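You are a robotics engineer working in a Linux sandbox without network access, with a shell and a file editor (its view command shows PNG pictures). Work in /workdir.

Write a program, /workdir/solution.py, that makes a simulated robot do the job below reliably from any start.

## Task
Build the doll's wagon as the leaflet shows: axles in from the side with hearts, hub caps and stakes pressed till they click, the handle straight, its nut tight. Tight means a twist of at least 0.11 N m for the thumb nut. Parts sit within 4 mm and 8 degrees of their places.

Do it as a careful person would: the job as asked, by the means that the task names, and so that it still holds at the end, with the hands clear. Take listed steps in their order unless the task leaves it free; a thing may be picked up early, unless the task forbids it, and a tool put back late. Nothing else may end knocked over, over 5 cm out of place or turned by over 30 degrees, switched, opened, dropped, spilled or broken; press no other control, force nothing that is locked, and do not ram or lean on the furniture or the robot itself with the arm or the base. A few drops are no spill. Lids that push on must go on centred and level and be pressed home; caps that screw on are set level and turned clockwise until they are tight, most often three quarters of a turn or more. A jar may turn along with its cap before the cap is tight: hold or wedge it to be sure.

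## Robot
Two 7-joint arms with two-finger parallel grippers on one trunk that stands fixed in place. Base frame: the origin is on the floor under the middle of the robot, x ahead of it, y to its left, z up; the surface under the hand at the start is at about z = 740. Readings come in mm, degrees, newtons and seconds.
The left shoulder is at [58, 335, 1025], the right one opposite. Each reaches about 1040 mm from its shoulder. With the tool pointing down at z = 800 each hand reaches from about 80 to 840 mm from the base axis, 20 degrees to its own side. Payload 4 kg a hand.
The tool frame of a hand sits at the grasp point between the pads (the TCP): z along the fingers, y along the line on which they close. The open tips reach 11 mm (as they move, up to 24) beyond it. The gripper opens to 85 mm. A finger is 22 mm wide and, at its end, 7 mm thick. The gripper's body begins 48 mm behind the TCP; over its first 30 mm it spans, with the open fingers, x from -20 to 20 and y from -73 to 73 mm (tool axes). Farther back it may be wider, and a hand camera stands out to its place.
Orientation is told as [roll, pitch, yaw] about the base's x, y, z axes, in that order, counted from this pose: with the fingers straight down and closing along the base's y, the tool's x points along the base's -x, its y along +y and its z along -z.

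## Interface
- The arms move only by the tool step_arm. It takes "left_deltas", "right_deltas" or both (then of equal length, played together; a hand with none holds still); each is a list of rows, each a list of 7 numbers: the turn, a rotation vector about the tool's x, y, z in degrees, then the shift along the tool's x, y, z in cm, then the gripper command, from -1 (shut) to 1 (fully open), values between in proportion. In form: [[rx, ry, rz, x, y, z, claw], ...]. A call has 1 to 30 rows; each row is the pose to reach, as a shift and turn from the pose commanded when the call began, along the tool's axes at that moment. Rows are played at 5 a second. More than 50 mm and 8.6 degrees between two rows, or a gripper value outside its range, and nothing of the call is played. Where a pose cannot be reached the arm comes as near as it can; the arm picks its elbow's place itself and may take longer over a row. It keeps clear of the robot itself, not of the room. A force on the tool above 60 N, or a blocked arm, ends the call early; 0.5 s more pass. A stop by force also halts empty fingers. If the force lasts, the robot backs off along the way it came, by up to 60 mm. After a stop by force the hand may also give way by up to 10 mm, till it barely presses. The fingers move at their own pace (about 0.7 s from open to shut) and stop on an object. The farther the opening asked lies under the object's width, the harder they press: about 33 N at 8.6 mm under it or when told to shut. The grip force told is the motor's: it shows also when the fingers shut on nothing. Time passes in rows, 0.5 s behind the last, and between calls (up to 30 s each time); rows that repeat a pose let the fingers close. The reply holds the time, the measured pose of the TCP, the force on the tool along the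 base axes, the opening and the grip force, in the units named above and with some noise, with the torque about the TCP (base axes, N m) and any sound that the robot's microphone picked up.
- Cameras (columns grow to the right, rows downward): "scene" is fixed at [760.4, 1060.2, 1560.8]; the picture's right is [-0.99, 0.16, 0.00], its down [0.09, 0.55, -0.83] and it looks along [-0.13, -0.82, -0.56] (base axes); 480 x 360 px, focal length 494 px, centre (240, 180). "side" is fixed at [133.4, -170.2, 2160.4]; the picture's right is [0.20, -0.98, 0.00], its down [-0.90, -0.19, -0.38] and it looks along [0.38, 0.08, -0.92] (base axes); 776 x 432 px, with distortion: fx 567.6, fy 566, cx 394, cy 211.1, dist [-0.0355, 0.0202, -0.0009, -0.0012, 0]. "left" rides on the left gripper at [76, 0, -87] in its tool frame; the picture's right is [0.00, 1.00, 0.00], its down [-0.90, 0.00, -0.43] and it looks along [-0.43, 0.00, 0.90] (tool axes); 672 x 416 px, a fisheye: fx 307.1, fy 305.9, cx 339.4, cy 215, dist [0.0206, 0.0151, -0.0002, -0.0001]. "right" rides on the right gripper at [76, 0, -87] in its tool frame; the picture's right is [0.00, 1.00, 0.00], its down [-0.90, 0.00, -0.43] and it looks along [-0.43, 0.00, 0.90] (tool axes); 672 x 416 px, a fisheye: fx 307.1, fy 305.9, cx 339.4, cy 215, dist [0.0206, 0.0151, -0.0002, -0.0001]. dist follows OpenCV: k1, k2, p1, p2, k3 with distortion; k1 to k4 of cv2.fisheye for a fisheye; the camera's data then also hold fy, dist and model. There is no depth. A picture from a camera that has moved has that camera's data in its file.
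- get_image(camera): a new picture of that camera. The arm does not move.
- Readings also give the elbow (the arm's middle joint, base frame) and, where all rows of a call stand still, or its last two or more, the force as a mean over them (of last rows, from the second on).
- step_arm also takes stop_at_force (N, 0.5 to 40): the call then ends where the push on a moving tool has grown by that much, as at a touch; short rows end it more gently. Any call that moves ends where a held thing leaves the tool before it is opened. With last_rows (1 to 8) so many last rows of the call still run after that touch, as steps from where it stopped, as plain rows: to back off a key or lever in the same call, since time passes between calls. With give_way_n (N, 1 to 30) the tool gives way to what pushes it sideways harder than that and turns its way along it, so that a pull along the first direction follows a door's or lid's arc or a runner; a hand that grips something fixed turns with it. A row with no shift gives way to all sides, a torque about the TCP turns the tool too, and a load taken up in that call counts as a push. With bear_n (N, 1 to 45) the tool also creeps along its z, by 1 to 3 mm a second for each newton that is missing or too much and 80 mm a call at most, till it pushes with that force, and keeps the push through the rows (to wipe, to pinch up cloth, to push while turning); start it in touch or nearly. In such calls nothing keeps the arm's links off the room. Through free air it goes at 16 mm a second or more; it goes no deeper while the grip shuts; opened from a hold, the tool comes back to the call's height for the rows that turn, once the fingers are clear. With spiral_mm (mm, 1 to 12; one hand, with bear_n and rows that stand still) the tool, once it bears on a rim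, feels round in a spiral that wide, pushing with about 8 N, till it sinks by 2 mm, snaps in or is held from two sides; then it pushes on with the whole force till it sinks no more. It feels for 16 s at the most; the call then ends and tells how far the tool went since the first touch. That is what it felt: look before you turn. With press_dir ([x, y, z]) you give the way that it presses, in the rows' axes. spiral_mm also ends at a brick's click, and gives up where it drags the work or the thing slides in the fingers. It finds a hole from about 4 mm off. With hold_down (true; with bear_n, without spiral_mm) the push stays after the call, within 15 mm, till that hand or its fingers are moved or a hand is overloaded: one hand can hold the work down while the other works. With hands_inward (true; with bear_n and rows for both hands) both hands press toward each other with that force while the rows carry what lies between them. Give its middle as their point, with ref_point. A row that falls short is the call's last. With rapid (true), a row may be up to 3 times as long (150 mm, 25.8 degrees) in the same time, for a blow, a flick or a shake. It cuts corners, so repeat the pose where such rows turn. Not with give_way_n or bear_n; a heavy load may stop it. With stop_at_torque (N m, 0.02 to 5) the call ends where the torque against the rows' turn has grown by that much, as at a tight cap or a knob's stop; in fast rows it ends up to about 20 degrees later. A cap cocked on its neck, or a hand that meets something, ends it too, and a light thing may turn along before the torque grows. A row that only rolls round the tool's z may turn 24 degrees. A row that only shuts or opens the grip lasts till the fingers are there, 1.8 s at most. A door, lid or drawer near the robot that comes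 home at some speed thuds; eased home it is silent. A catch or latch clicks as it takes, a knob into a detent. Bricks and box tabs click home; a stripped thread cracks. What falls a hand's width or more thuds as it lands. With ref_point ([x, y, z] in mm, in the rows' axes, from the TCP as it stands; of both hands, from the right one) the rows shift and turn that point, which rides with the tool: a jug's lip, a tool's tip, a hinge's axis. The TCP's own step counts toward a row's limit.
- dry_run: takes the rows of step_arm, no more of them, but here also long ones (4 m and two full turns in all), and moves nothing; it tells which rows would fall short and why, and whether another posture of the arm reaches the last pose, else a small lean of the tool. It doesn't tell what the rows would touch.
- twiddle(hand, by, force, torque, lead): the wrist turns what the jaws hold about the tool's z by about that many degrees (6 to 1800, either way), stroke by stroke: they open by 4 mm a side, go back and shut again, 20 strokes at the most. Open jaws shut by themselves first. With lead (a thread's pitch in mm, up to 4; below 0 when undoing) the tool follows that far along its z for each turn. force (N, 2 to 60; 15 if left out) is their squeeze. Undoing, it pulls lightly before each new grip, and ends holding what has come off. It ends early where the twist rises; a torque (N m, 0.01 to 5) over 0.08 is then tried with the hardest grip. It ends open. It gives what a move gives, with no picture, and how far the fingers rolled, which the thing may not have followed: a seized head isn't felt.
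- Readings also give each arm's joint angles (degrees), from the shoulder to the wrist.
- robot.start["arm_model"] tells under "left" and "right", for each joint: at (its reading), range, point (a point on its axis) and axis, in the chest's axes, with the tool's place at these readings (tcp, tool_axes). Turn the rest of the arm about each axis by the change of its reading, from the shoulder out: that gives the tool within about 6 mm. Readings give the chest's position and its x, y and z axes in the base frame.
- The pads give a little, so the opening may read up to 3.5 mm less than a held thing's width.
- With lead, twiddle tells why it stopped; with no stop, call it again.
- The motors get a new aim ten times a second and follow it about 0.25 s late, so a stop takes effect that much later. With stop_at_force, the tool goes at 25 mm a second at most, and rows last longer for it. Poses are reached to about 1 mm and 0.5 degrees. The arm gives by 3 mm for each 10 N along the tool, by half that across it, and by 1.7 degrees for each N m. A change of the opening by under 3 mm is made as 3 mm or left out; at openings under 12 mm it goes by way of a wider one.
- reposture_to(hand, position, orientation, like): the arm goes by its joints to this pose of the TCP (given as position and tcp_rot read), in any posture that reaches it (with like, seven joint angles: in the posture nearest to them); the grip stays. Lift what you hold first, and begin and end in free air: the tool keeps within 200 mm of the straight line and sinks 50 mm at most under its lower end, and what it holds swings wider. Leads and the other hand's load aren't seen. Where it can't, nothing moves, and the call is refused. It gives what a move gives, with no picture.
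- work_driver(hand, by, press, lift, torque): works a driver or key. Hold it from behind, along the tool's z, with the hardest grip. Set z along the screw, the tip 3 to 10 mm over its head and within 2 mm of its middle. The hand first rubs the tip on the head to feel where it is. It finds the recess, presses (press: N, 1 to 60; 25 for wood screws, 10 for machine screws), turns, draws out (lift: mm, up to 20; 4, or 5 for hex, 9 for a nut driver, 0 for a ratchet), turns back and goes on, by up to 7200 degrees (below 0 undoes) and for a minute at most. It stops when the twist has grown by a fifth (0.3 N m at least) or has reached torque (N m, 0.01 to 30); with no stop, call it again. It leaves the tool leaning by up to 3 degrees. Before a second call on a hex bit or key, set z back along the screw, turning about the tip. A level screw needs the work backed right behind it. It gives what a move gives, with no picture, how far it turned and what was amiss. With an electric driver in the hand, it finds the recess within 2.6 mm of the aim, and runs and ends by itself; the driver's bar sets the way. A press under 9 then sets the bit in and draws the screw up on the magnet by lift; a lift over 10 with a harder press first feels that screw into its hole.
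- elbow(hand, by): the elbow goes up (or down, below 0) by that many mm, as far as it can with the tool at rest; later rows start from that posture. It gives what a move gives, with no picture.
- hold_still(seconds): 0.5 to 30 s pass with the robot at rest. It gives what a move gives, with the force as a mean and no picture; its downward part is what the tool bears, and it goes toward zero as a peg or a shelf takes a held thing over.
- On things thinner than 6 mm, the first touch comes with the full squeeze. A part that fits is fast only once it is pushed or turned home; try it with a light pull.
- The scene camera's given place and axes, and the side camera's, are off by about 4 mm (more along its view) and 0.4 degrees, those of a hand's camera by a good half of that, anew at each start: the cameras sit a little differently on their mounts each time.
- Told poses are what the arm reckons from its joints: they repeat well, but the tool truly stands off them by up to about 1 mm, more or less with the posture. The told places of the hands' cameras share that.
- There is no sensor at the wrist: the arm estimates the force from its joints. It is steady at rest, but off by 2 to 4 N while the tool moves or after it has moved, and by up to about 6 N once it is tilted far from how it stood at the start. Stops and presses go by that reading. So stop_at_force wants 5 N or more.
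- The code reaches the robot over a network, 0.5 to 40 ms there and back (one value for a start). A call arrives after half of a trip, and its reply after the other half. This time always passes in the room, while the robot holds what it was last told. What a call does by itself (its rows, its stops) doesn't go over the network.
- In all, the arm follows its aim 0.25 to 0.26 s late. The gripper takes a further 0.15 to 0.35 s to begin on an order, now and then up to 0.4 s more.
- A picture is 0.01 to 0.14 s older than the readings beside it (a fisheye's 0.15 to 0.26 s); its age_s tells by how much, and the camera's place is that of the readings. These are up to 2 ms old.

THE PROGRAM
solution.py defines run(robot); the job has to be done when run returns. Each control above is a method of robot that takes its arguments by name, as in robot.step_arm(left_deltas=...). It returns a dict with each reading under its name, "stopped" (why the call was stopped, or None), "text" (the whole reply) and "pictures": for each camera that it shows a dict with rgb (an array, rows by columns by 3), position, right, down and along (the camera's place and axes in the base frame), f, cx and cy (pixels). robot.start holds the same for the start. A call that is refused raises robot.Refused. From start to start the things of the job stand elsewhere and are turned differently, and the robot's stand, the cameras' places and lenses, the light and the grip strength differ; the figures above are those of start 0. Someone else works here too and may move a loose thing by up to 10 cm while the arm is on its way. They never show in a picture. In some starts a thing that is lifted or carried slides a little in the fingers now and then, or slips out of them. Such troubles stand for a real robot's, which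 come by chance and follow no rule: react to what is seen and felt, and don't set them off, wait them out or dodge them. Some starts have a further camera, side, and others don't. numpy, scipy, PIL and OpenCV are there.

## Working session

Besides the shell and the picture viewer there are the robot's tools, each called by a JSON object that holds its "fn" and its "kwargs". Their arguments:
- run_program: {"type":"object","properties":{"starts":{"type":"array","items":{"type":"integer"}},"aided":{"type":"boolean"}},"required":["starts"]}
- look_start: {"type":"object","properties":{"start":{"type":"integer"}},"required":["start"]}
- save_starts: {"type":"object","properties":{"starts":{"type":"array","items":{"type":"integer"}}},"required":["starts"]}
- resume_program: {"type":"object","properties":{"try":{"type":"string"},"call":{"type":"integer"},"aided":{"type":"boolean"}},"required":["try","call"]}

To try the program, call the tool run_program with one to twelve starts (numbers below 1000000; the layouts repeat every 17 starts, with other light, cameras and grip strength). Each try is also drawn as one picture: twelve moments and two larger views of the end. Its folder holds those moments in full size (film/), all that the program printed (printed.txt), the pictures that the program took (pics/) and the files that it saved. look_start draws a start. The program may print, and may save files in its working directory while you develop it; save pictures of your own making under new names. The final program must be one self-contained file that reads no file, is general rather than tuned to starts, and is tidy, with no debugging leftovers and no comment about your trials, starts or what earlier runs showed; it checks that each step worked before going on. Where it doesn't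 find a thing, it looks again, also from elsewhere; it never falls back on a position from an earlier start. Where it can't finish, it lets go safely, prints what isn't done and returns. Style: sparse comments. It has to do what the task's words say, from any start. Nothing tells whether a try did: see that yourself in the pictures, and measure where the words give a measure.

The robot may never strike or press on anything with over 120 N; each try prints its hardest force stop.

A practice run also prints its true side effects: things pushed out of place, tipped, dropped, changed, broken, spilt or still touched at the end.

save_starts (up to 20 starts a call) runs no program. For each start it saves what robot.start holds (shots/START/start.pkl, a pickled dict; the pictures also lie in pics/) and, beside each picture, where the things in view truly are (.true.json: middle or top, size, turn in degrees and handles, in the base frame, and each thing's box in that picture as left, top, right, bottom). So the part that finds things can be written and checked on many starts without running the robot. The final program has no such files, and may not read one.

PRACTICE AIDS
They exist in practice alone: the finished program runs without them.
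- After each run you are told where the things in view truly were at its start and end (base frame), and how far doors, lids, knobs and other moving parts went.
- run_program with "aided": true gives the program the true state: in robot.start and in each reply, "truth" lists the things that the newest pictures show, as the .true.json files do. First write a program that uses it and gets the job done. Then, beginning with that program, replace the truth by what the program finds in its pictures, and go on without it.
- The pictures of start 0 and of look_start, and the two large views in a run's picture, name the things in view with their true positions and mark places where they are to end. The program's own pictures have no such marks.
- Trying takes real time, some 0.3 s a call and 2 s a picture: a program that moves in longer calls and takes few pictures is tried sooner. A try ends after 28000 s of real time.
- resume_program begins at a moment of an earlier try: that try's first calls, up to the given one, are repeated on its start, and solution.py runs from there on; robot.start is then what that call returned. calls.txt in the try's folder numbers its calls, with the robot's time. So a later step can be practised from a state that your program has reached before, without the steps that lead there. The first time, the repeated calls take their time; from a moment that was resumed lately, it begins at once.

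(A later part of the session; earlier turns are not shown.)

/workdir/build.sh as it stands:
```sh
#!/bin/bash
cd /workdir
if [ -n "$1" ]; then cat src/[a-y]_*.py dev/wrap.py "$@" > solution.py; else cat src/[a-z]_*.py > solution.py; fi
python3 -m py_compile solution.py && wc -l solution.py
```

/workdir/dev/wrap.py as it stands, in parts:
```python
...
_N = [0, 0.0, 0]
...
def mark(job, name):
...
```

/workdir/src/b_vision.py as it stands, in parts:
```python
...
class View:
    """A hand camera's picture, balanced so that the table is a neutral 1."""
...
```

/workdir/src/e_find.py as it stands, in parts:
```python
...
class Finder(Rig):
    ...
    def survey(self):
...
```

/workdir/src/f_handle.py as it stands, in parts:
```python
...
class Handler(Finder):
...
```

```bash
cd /workdir && df -h . | tail -1; du -sh runs; cat >> dev/wrap.py <<'E'
import hashlib
_vf=open('views.pkl','wb');_vinit=View.__init__
def _vlogged(self,hand,picture,hands):
    _vinit(self,hand,picture,hands)
    pickle.dump(dict(n=_N[0],hand=hand.name,pic={k:v for k,v in picture.items() if k!='rgb'},md5=hashlib.md5(np.ascontiguousarray(picture['rgb']).tobytes()).hexdigest(),hands={h.name:(h.T,h.q,h.width,h.mount,h.tint) for h in hands}),_vf);_vf.flush()
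View.__init__=_vlogged
E
cat > dev/x1.py <<'E'
@guarded
def run(robot):
    job=Handler(robot)
    try: job.survey()
    finally: mark(job,'survey')
E
./build.sh dev/x1.py
```

```text
/dev/vda        252G  2.1G   80G   3% /
593M	runs
1071 solution.py
```

{"fn": "run_program", "kwargs": {"starts": [1,2,3,4,5,6,8,9], "aided": true}}

```text
start 1: the program ran to its end; ended at 118 s after 59 calls; force stops 0; side effects: none; picture: runs/036_start1/film.png
truly, at the start (base frame, mm): doll wagon body middle [597.0, 20.0, 768.0], turned 89.0 degrees; wagon axle middle [670.0, 280.0, 761.0], turned 145.0 degrees; wagon wheel middle [490.0, 409.0, 774.0], turned -79.0 degrees; wagon wheel middle [506.0, 331.0, 774.0], turned -79.0 degrees; wagon axle middle [706.0, 255.0, 761.0], turned 145.0 degrees; wagon wheel middle [545.0, 420.0, 774.0], turned -79.0 degrees; wagon wheel middle [560.0, 342.0, 774.0], turned -79.0 degrees; long side rail middle [583.0, -206.0, 745.0], turned -164.0 degrees; short end rail middle [755.0, -287.0, 745.0], turned -91.0 degrees; long side rail middle [637.0, -397.0, 745.0], turned 87.0 degrees; short end rail middle [476.0, -309.0, 745.0], turned -179.0 degrees; wagon handle middle [870.0, -280.0, 744.0], turned 64.0 degrees; hub cap middle [805.0, 355.0, 746.0], turned -117.0 degrees; hub cap middle [691.0, -6.0, 746.0], turned -49.0 degrees; corner stake middle [674.0, -160.0, 748.0], turned -121.0 degrees; corner stake middle [698.0, -251.0, 748.0], turned 141.0 degrees
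truly, at the end (base frame, mm): doll wagon body middle [597.0, 20.0, 768.0], turned 89.0 degrees; wagon axle middle [670.0, 280.0, 761.0], turned 145.0 degrees; wagon wheel middle [490.0, 409.0, 774.0], turned -79.0 degrees; wagon wheel middle [506.0, 331.0, 774.0], turned -79.0 degrees; wagon axle middle [706.0, 255.0, 761.0], turned 145.0 degrees; wagon wheel middle [545.0, 420.0, 774.0], turned -79.0 degrees; wagon wheel middle [560.0, 342.0, 774.0], turned -79.0 degrees; long side rail middle [583.0, -206.0, 745.0], turned -164.0 degrees; short end rail middle [755.0, -287.0, 745.0], turned -91.0 degrees; long side rail middle [637.0, -397.0, 745.0], turned 87.0 degrees; short end rail middle [476.0, -309.0, 745.0], turned -179.0 degrees; wagon handle middle [870.0, -280.0, 744.0], turned 64.0 degrees; hub cap middle [805.0, 355.0, 746.0], turned -117.0 degrees; hub cap middle [691.0, -6.0, 746.0], turned -49.0 degrees; corner stake middle [674.0, -160.0, 748.0], turned -121.0 degrees; corner stake middle [698.0, -251.0, 748.0], turned 141.0 degrees

start 2: the program ran to its end; ended at 116 s after 59 calls; force stops 0; side effects: none; picture: runs/036_start2/film.png
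truly, at the start (base frame, mm): doll wagon body middle [644.0, 26.0, 768.0], turned 86.0 degrees; wagon axle middle [674.0, 298.0, 761.0], turned -180.0 degrees; wagon wheel middle [562.0, 301.0, 774.0], turned -90.0 degrees; wagon wheel middle [562.0, 221.0, 774.0], turned -90.0 degrees; wagon axle middle [718.0, 298.0, 761.0], turned -180.0 degrees; wagon wheel middle [618.0, 301.0, 774.0], turned -90.0 degrees; wagon wheel middle [618.0, 221.0, 774.0], turned -90.0 degrees; long side rail middle [583.0, -295.0, 745.0], turned -1.0 degrees; short end rail middle [749.0, -216.0, 745.0], turned -95.0 degrees; long side rail middle [534.0, -416.0, 745.0], turned 56.0 degrees; short end rail middle [743.0, -356.0, 745.0], turned -113.0 degrees; wagon handle middle [500.0, -13.0, 744.0], turned -111.0 degrees; hub cap middle [763.0, 109.0, 746.0], turned -143.0 degrees; hub cap middle [610.0, -199.0, 746.0], turned 157.0 degrees; corner stake middle [760.0, 328.0, 748.0], turned 153.0 degrees; corner stake middle [542.0, -177.0, 748.0], turned -93.0 degrees
truly, at the end (base frame, mm): doll wagon body middle [644.0, 26.0, 768.0], turned 86.0 degrees; wagon axle middle [674.0, 298.0, 761.0], turned -180.0 degrees; wagon wheel middle [562.0, 301.0, 774.0], turned -90.0 degrees; wagon wheel middle [562.0, 221.0, 774.0], turned -90.0 degrees; wagon axle middle [718.0, 298.0, 761.0], turned -180.0 degrees; wagon wheel middle [618.0, 301.0, 774.0], turned -90.0 degrees; wagon wheel middle [618.0, 221.0, 774.0], turned -90.0 degrees; long side rail middle [583.0, -295.0, 745.0], turned -1.0 degrees; short end rail middle [749.0, -216.0, 745.0], turned -95.0 degrees; long side rail middle [534.0, -416.0, 745.0], turned 56.0 degrees; short end rail middle [743.0, -356.0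, 745.0], turned -113.0 degrees; wagon handle middle [500.0, -13.0, 744.0], turned -111.0 degrees; hub cap middle [763.0, 109.0, 746.0], turned -143.0 degrees; hub cap middle [610.0, -199.0, 746.0], turned 157.0 degrees; corner stake middle [760.0, 328.0, 748.0], turned 153.0 degrees; corner stake middle [542.0, -177.0, 748.0], turned -93.0 degrees

start 3: the program ran to its end; ended at 116 s after 58 calls; force stops 0; side effects: none; picture: runs/036_start3/film.png
truly, at the start (base frame, mm): doll wagon body middle [605.0, 49.0, 768.0], turned 90.0 degrees; wagon axle middle [700.0, 371.0, 761.0], turned -175.0 degrees; wagon wheel middle [501.0, 398.0, 774.0], turned -103.0 degrees; wagon wheel middle [484.0, 320.0, 774.0], turned -103.0 degrees; wagon axle middle [744.0, 375.0, 761.0], turned -175.0 degrees; wagon wheel middle [556.0, 386.0, 774.0], turned -103.0 degrees; wagon wheel middle [538.0, 308.0, 774.0], turned -103.0 degrees; long side rail middle [540.0, -224.0, 745.0], turned 8.0 degrees; short end rail middle [651.0, -372.0, 745.0], turned -147.0 degrees; long side rail middle [554.0, -300.0, 745.0], turned 178.0 degrees; short end rail middle [706.0, -192.0, 745.0], turned 61.0 degrees; wagon handle middle [416.0, 49.0, 744.0], turned 28.0 degrees; hub cap middle [689.0, 163.0, 746.0], turned -18.0 degrees; hub cap middle [506.0, 198.0, 746.0], turned -82.0 degrees; corner stake middle [691.0, 228.0, 748.0], turned -6.0 degrees; corner stake middle [438.0, 179.0, 748.0], turned 131.0 degrees
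truly, at the end (base frame, mm): doll wagon body middle [605.0, 49.0, 768.0], turned 90.0 degrees; wagon axle middle [700.0, 371.0, 761.0], turned -175.0 degrees; wagon wheel middle [501.0, 398.0, 774.0], turned -103.0 degrees; wagon wheel middle [484.0, 320.0, 774.0], turned -103.0 degrees; wagon axle middle [744.0, 375.0, 761.0], turned -175.0 degrees; wagon wheel middle [556.0, 386.0, 774.0], turned -103.0 degrees; wagon wheel middle [538.0, 308.0, 774.0], turned -103.0 degrees; long side rail middle [540.0, -224.0, 745.0], turned 8.0 degrees; short end rail middle [651.0, -372.0, 745.0], turned -147.0 degrees; long side rail middle [554.0, -300.0, 745.0], turned 178.0 degrees; short end rail middle [706.0, -192.0, 745.0], turned 61.0 degrees; wagon handle middle [416.0, 49.0, 744.0], turned 28.0 degrees; hub cap middle [689.0, 163.0, 746.0], turned -18.0 degrees; hub cap middle [506.0, 198.0, 746.0], turned -82.0 degrees; corner stake middle [691.0, 228.0, 748.0], turned -6.0 degrees; corner stake middle [438.0, 179.0, 748.0], turned 131.0 degrees

start 4: the program ran to its end; ended at 120 s after 58 calls; force stops 0; side effects: none; picture: runs/036_start4/film.png
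truly, at the start (base frame, mm): doll wagon body middle [598.0, -77.0, 768.0], turned 90.0 degrees; wagon axle middle [729.0, 286.0, 761.0], turned 166.0 degrees; wagon wheel middle [466.0, 310.0, 774.0], turned -66.0 degrees; wagon wheel middle [499.0, 237.0, 774.0], turned -66.0 degrees; wagon axle middle [772.0, 275.0, 761.0], turned 166.0 degrees; wagon wheel middle [517.0, 333.0, 774.0], turned -66.0 degrees; wagon wheel middle [550.0, 260.0, 774.0], turned -66.0 degrees; long side rail middle [578.0, -317.0, 745.0], turned 9.0 degrees; short end rail middle [797.0, -365.0, 745.0], turned -82.0 degrees; long side rail middle [591.0, -526.0, 745.0], turned 29.0 degrees; short end rail middle [738.0, -322.0, 745.0], turned -97.0 degrees; wagon handle middle [439.0, -148.0, 744.0], turned 125.0 degrees; hub cap middle [588.0, 122.0, 746.0], turned -61.0 degrees; hub cap middle [436.0, 75.0, 746.0], turned -166.0 degrees; corner stake middle [752.0, 130.0, 748.0], turned 15.0 degrees; corner stake middle [467.0, -144.0, 752.0], turned -4.0 degrees
truly, at the end (base frame, mm): doll wagon body middle [598.0, -77.0, 768.0], turned 90.0 degrees; wagon axle middle [729.0, 286.0, 761.0], turned 166.0 degrees; wagon wheel middle [466.0, 310.0, 774.0], turned -66.0 degrees; wagon wheel middle [499.0, 237.0, 774.0], turned -66.0 degrees; wagon axle middle [772.0, 275.0, 761.0], turned 166.0 degrees; wagon wheel middle [517.0, 333.0, 774.0], turned -66.0 degrees; wagon wheel middle [550.0, 260.0, 774.0], turned -66.0 degrees; long side rail middle [578.0, -317.0, 745.0], turned 9.0 degrees; short end rail middle [797.0, -365.0, 745.0], turned -82.0 degrees; long side rail middle [591.0, -526.0, 745.0], turned 29.0 degrees; short end rail middle [738.0, -322.0, 745.0],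 turned -97.0 degrees; wagon handle middle [439.0, -148.0, 744.0], turned 125.0 degrees; hub cap middle [588.0, 122.0, 746.0], turned -61.0 degrees; hub cap middle [436.0, 75.0, 746.0], turned -166.0 degrees; corner stake middle [752.0, 130.0, 748.0], turned 15.0 degrees; corner stake middle [467.0, -144.0, 752.0], turned -4.0 degrees

start 5: the program ran to its end; ended at 120 s after 59 calls; force stops 0; side effects: none; picture: runs/036_start5/film.png
truly, at the start (base frame, mm): doll wagon body middle [605.0, -51.0, 768.0], turned 90.0 degrees; wagon axle middle [749.0, 267.0, 761.0], turned -178.0 degrees; wagon wheel middle [487.0, 293.0, 774.0], turned -84.0 degrees; wagon wheel middle [495.0, 214.0, 774.0], turned -84.0 degrees; wagon axle middle [793.0, 268.0, 761.0], turned -178.0 degrees; wagon wheel middle [543.0, 299.0, 774.0], turned -84.0 degrees; wagon wheel middle [550.0, 219.0, 774.0], turned -84.0 degrees; long side rail middle [602.0, -350.0, 745.0], turned -3.0 degrees; short end rail middle [467.0, -173.0, 745.0], turned -138.0 degrees; long side rail middle [608.0, -462.0, 745.0], turned -148.0 degrees; short end rail middle [809.0, -360.0, 745.0], turned 2.0 degrees; wagon handle middle [657.0, -232.0, 744.0], turned -4.0 degrees; hub cap middle [342.0, 69.0, 746.0], turned 155.0 degrees; hub cap middle [612.0, 120.0, 746.0], turned -139.0 degrees; corner stake middle [491.0, 85.0, 748.0], turned -146.0 degrees; corner stake middle [506.0, -283.0, 748.0], turned 35.0 degrees
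truly, at the end (base frame, mm): doll wagon body middle [605.0, -51.0, 768.0], turned 90.0 degrees; wagon axle middle [749.0, 267.0, 761.0], turned -178.0 degrees; wagon wheel middle [487.0, 293.0, 774.0], turned -84.0 degrees; wagon wheel middle [495.0, 214.0, 774.0], turned -84.0 degrees; wagon axle middle [793.0, 268.0, 761.0], turned -178.0 degrees; wagon wheel middle [543.0, 299.0, 774.0], turned -84.0 degrees; wagon wheel middle [550.0, 219.0, 774.0], turned -84.0 degrees; long side rail middle [602.0, -350.0, 745.0], turned -3.0 degrees; short end rail middle [467.0, -173.0, 745.0], turned -138.0 degrees; long side rail middle [608.0, -462.0, 745.0], turned -148.0 degrees; short end rail middle [809.0, -360.0, 745.0], turned 2.0 degrees; wagon handle middle [657.0, -232.0, 744.0], turned -4.0 degrees; hub cap middle [342.0, 69.0, 746.0], turned 155.0 degrees; hub cap middle [612.0, 120.0, 746.0], turned -139.0 degrees; corner stake middle [491.0, 85.0, 748.0], turned -146.0 degrees; corner stake middle [506.0, -283.0, 748.0], turned 35.0 degrees

start 6: the program ran to its end; ended at 113 s after 55 calls; force stops 0; side effects: none; picture: runs/036_start6/film.png
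truly, at the start (base frame, mm): doll wagon body middle [617.0, -167.0, 768.0], turned 91.0 degrees; wagon axle middle [694.0, 229.0, 761.0], turned 157.0 degrees; wagon wheel middle [537.0, 240.0, 774.0], turned -96.0 degrees; wagon wheel middle [529.0, 161.0, 774.0], turned -96.0 degrees; wagon axle middle [734.0, 212.0, 761.0], turned 157.0 degrees; wagon wheel middle [593.0, 235.0, 774.0], turned -96.0 degrees; wagon wheel middle [585.0, 155.0, 774.0], turned -96.0 degrees; long side rail middle [431.0, -368.0, 745.0], turned -12.0 degrees; short end rail middle [733.0, -552.0, 745.0], turned -117.0 degrees; long side rail middle [447.0, -506.0, 745.0], turned 143.0 degrees; short end rail middle [766.0, -437.0, 745.0], turned -164.0 degrees; wagon handle middle [466.0, -62.0, 744.0], turned 99.0 degrees; hub cap middle [662.0, 19.0, 746.0], turned -62.0 degrees; hub cap middle [803.0, 171.0, 746.0], turned -102.0 degrees; corner stake middle [595.0, 5.0, 748.0], turned 147.0 degrees; corner stake middle [551.0, -402.0, 748.0], turned 18.0 degrees
truly, at the end (base frame, mm): doll wagon body middle [617.0, -167.0, 768.0], turned 91.0 degrees; wagon axle middle [694.0, 229.0, 761.0], turned 157.0 degrees; wagon wheel middle [537.0, 240.0, 774.0], turned -96.0 degrees; wagon wheel middle [529.0, 161.0, 774.0], turned -96.0 degrees; wagon axle middle [734.0, 212.0, 761.0], turned 157.0 degrees; wagon wheel middle [593.0, 235.0, 774.0], turned -96.0 degrees; wagon wheel middle [585.0, 155.0, 774.0], turned -96.0 degrees; long side rail middle [431.0, -368.0, 745.0], turned -12.0 degrees; short end rail middle [733.0, -552.0, 745.0], turned -117.0 degrees; long side rail middle [447.0, -506.0, 745.0], turned 143.0 degrees; short end rail middle [766.0, -437.0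, 745.0], turned -164.0 degrees; wagon handle middle [466.0, -62.0, 744.0], turned 99.0 degrees; hub cap middle [662.0, 19.0, 746.0], turned -62.0 degrees; hub cap middle [803.0, 171.0, 746.0], turned -102.0 degrees; corner stake middle [595.0, 5.0, 748.0], turned 147.0 degrees; corner stake middle [551.0, -402.0, 748.0], turned 18.0 degrees

start 8: the program ran to its end; ended at 115 s after 57 calls; force stops 0; side effects: none; picture: runs/036_start8/film.png
truly, at the start (base frame, mm): doll wagon body middle [619.0, -58.0, 768.0], turned 90.0 degrees; wagon axle middle [674.0, 248.0, 761.0], turned -180.0 degrees; wagon wheel middle [515.0, 249.0, 774.0], turned -69.0 degrees; wagon wheel middle [544.0, 174.0, 774.0], turned -69.0 degrees; wagon axle middle [718.0, 248.0, 761.0], turned -180.0 degrees; wagon wheel middle [567.0, 269.0, 774.0], turned -69.0 degrees; wagon wheel middle [596.0, 194.0, 774.0], turned -69.0 degrees; long side rail middle [568.0, -344.0, 745.0], turned -4.0 degrees; short end rail middle [808.0, -457.0, 745.0], turned 53.0 degrees; long side rail middle [560.0, -390.0, 745.0], turned 1.0 degrees; short end rail middle [567.0, -463.0, 745.0], turned -24.0 degrees; wagon handle middle [397.0, -133.0, 744.0], turned 21.0 degrees; hub cap middle [755.0, 349.0, 746.0], turned 111.0 degrees; hub cap middle [724.0, 100.0, 746.0], turned -13.0 degrees; corner stake middle [483.0, 94.0, 748.0], turned 139.0 degrees; corner stake middle [698.0, -221.0, 748.0], turned 151.0 degrees
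truly, at the end (base frame, mm): doll wagon body middle [619.0, -58.0, 768.0], turned 90.0 degrees; wagon axle middle [674.0, 248.0, 761.0], turned -180.0 degrees; wagon wheel middle [515.0, 249.0, 774.0], turned -69.0 degrees; wagon wheel middle [544.0, 174.0, 774.0], turned -69.0 degrees; wagon axle middle [718.0, 248.0, 761.0], turned -180.0 degrees; wagon wheel middle [567.0, 269.0, 774.0], turned -69.0 degrees; wagon wheel middle [596.0, 194.0, 774.0], turned -69.0 degrees; long side rail middle [568.0, -344.0, 745.0], turned -4.0 degrees; short end rail middle [808.0, -457.0, 745.0], turned 53.0 degrees; long side rail middle [560.0, -390.0, 745.0], turned 1.0 degrees; short end rail middle [567.0, -463.0, 745.0], turned -24.0 degrees; wagon handle middle [397.0, -133.0, 744.0], turned 21.0 degrees; hub cap middle [755.0, 349.0, 746.0], turned 111.0 degrees; hub cap middle [724.0, 100.0, 746.0], turned -13.0 degrees; corner stake middle [483.0, 94.0, 748.0], turned 139.0 degrees; corner stake middle [698.0, -221.0, 748.0], turned 151.0 degrees

start 9: the program ran to its end; ended at 120 s after 57 calls; force stops 0; side effects: none; picture: runs/036_start9/film.png
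truly, at the start (base frame, mm): doll wagon body middle [587.0, -76.0, 768.0], turned 89.0 degrees; wagon axle middle [673.0, 170.0, 761.0], turned -176.0 degrees; wagon wheel middle [549.0, 201.0, 774.0], turned -95.0 degrees; wagon wheel middle [542.0, 122.0, 774.0], turned -95.0 degrees; wagon axle middle [717.0, 174.0, 761.0], turned -176.0 degrees; wagon wheel middle [605.0, 197.0, 774.0], turned -95.0 degrees; wagon wheel middle [598.0, 117.0, 774.0], turned -95.0 degrees; long side rail middle [566.0, -486.0, 745.0], turned 3.0 degrees; short end rail middle [751.0, -363.0, 745.0], turned -87.0 degrees; long side rail middle [595.0, -442.0, 745.0], turned 0.0 degrees; short end rail middle [873.0, -391.0, 745.0], turned 86.0 degrees; wagon handle middle [677.0, -310.0, 744.0], turned -81.0 degrees; hub cap middle [420.0, 129.0, 746.0], turned -39.0 degrees; hub cap middle [862.0, 179.0, 746.0], turned -38.0 degrees; corner stake middle [690.0, -165.0, 748.0], turned 90.0 degrees; corner stake middle [908.0, -387.0, 748.0], turned 80.0 degrees
truly, at the end (base frame, mm): doll wagon body middle [587.0, -76.0, 768.0], turned 89.0 degrees; wagon axle middle [673.0, 170.0, 761.0], turned -176.0 degrees; wagon wheel middle [549.0, 201.0, 774.0], turned -95.0 degrees; wagon wheel middle [542.0, 122.0, 774.0], turned -95.0 degrees; wagon axle middle [717.0, 174.0, 761.0], turned -176.0 degrees; wagon wheel middle [605.0, 197.0, 774.0], turned -95.0 degrees; wagon wheel middle [598.0, 117.0, 774.0], turned -95.0 degrees; long side rail middle [566.0, -486.0, 745.0], turned 3.0 degrees; short end rail middle [751.0, -363.0, 745.0], turned -87.0 degrees; long side rail middle [595.0, -442.0, 745.0], turned 0.0 degrees; short end rail middle [873.0, -391.0, 745.0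], turned 86.0 degrees; wagon handle middle [677.0, -310.0, 744.0], turned -81.0 degrees; hub cap middle [420.0, 129.0, 746.0], turned -39.0 degrees; hub cap middle [862.0, 179.0, 746.0], turned -38.0 degrees; corner stake middle [690.0, -165.0, 748.0], turned 90.0 degrees; corner stake middle [908.0, -387.0, 748.0], turned 80.0 degrees
```

```bash
cd /workdir; ls runs | tail -9; grep -h MARK runs/036*/log.txt
```

```text
035_start0
036_start1
036_start2
036_start3
036_start4
036_start5
036_start6
036_start8
036_start9
[59 118s] MARK survey real 132
[59 116s] MARK survey real 132
[58 116s] MARK survey real 133
[58 120s] MARK survey real 132
[59 120s] MARK survey real 137
[55 113s] MARK survey real 135
[57 115s] MARK survey real 130
[57 120s] MARK survey real 136
```

```bash
cd /workdir && wc -l src/*.py dev/*.py && cat build.sh && cat src/a_geom.py
```

```text
   154 src/a_geom.py
   327 src/b_vision.py
   120 src/c_arm.py
   213 src/d_rig.py
    64 src/e_find.py
    88 src/f_handle.py
    75 dev/ba.py
    33 dev/base0.py
     2 dev/feat.py
    26 dev/fing.py
    21 dev/m2.py
     9 dev/m3.py
    23 dev/meas.py
    56 dev/off.py
     2 dev/sub.py
    11 dev/t1.py
    26 dev/t2.py
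    14 dev/t3.py
    29 dev/t4.py
    18 dev/t5.py
     6 dev/t6.py
     5 dev/t7.py
    16 dev/t8.py
    17 dev/t9.py
   100 dev/wrap.py
     5 dev/x1.py
    48 dev/x2.py
    43 dev/x3.py
    28 dev/x4.py
    12 dev/x5.py
   199 dev/xlib.py
  1790 total
#!/bin/bash
cd /workdir
if [ -n "$1" ]; then cat src/[a-y]_*.py dev/wrap.py "$@" > solution.py; else cat src/[a-z]_*.py > solution.py; fi
python3 -m py_compile solution.py && wc -l solution.py
"""Builds the doll's wagon with two arms and their hand cameras. Lengths in mm, angles in degrees."""
import itertools

import cv2
import numpy as np
from scipy.spatial import ConvexHull
from scipy.spatial.transform import Rotation

TABLE = 740.0
X, Y, Z = np.eye(3)
inv, norm = np.linalg.inv, np.linalg.norm


class Trouble(Exception):
    """A step did not work."""


# ---------------------------------------------------------------- poses

def shift(x=0.0, y=0.0, z=0.0):
    T = np.eye(4)
    T[:3, 3] = x, y, z
    return T


def turn(vector):
    T = np.eye(4)
    T[:3, :3] = cv2.Rodrigues(np.radians(np.asarray(vector, float)))[0]
    return T


def turn_of(T):
    return Rotation.from_matrix(T[:3, :3]).as_rotvec(degrees=True)


def unit(v):
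    return v / (norm(v, axis=-1, keepdims=True) + 1e-12)


def frame(origin, z, x):
    """The pose with this z axis and with its x axis as near to x as can be."""
    T = shift(*origin)
    T[:3, 2] = unit(np.asarray(z, float))
    T[:3, 1] = unit(np.cross(T[:3, 2], x))
    T[:3, 0] = np.cross(T[:3, 1], T[:3, 2])
    return T


def put(T, points):
    return np.asarray(points, float) @ T[:3, :3].T + T[:3, 3]


def about(point, T):
    return shift(*point) @ T @ shift(*-np.asarray(point, float))


def level(x, y, yaw, z=TABLE):
    return shift(x, y, z) @ turn(Z * yaw)


def heading(v):
    return np.degrees(np.arctan2(v[1], v[0]))


def angle(a, b):
    return np.degrees(np.arccos(np.clip(unit(a) @ unit(b), -1, 1)))


def wrap(degrees):
    return (degrees + 180) % 360 - 180


def between(A, B, s):
    D = inv(A) @ B
    return A @ shift(*D[:3, 3] * s) @ turn(turn_of(D) * s)


# ---------------------------------------------------------------- shapes

class Solid:
    """A convex piece. Paint (a hole, a disc) is only seen, never touched."""

    def __init__(self, points, colour=None, paint=False):
        points = np.asarray(points, float)
        hull = ConvexHull(points)
        self.colour, self.paint = colour, paint
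        self.corners = points[hull.vertices]
        self.planes = hull.equations[np.unique(hull.equations.round(3), axis=0, return_index=True)[1]]
        self.centre = (points.min(0) + points.max(0)) / 2
        self.radius = norm(points - self.centre, axis=1).max()
        step = max(5.0, self.radius / 9)
        edges = {tuple(sorted(e)) for t in hull.simplices for e in itertools.combinations(t, 2)}
        skin = np.vstack([np.linspace(points[i], points[j], int(norm(points[i] - points[j]) / step) + 2)
                          for i, j in sorted(edges)])
        skin = skin[np.argsort(-norm(skin - self.centre, axis=1), kind="stable")]
        self.skin = skin[np.unique(np.round((skin - self.centre) / step), axis=0, return_index=True)[1]]

    def distance(self, points):
        return (points @ self.planes[:, :3].T + self.planes[:, 3]).max(-1)


def box(xs, ys, zs, colour=None, bevel=0.0):
    corners = np.array(list(itertools.product(xs, ys, zs)), float)
    inward = np.sign(corners.mean(0) - corners) * bevel
    return Solid(np.vstack([corners + inward * (1 - e) for e in np.eye(3)]), colour)


def lathe(profile, colour=None, at=np.eye(4), sides=24, **more):
    """A solid round the z axis of `at`, from (z, radius) pairs."""
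    a = np.arange(sides) * 2 * np.pi / sides
    return Solid(put(at, [(r * c, r * s, z) for z, r in profile for c, s in zip(np.cos(a), np.sin(a))]),
                 colour, **more)


def spot(point, normal, radius, colour="hole", proud=0.2):
    at = frame(point, normal, np.roll(normal, 1))
    return lathe([(proud - 0.05, radius), (proud, radius)], colour, at, paint=True)


def rail(length, colour):
    return [box((-length / 2, length / 2), (-11, 11), (0, 10), colour, 0.8)] + [
        spot((s * (length / 2 - 13), 0, z), n, 5.5) for s in (-1, 1) for z, n in ((10, Z), (0, -Z))]


AXLES = (62, -62)                       # the body's frame: deck top, x to the tongue, z up when on its wheels
AXLE_DEPTH, HALF_WIDTH, STUD = -44, 55, (142, 0, -30)
CORNERS = [(-87, 42), (-87, -42), (87, 42), (87, -42)]
SHAFT = 151

# Axles, caps and stakes have their origin at the leading end and go in along their z.
SHAPES = {
    "body": [box((-100, 100), (-55, 55), (-10, 0), "red", 0.8), box((73, 172), (-12, 12), (-40, -30), "wood", 0.6),
             lathe([(0, 4), (23, 4)], "steel", shift(*STUD), 12)]
            + [box((x - 11, x + 11), (-55, 55), (-56, -10), "wood", 0.6) for x in AXLES]
            + [spot((x, s * 55, AXLE_DEPTH), s * Y, 3.5) for x in AXLES for s in (-1, 1)]
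            + [spot((x, y, 0), Z, 3.7) for x, y in CORNERS],
    "wheel": [lathe([(-7, 26.5), (-5.5, 28), (5.5, 28), (7, 26.5)], "black", sides=32)]
             + [spot(s * 7 * Z, s * Z, 19.75, "yellow") for s in (-1, 1)]
             + [spot(s * 7 * Z, s * Z, 5, proud=0.4) for s in (-1, 1)],
    "axle": [lathe([(-SHAFT, 3), (-2, 3), (0, 1.5)], "pale", sides=16),
             lathe([(-SHAFT - 12, 8), (-SHAFT - 11, 9), (-SHAFT, 9)], "white")],
    "cap": [lathe([(-13, 7.3), (-11, 8.8), (0, 8.8)], "blue"), spot((0, 0, 0), Z, 3.7)],
    "stake": [lathe([(-9, 3.5), (-2, 3.5), (0, 1.8)], "wood", sides=16), lathe([(-21, 8.5), (-9, 8.5)], "wood"),
              lathe([(-48, 3), (-46, 4.9), (-21, 4.9)], "wood", sides=16)],
    "long rail": rail(200, "white"),
    "short rail": rail(110, "blue"),
    "handle": [box((-11, 90), (-11, 11), (0, 9), "red", 0.8), box((87, 101), (-24, 24), (0, 9), "red", 1.2),
               spot((0, 0, 9), Z, 4.4), spot((0, 0, 0), -Z, 4.4)],
    "nut": [lathe([(0, 10.5), (1.5, 11.9), (12.5, 11.9), (14, 10.5)], "brass"), spot((0, 0, 14), Z, 4)],
    "rack": [box((-49, 49), (-74, 74), (0, 16), "brown")],
    "cradle": [box((-60, 60), (-40, 40), (0, 6), "brown")]
              + [box((x - 4.5, x + 4.5), (-40, 40), (6, 23), "brown") for x in (-45, 45)],
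    "block": [box((-20, 20), (-80, 80), (0, 20), "brown")] + [spot((0, y, 20), Z, 3.7) for y in (-60, -20, 20, 60)],
}
```

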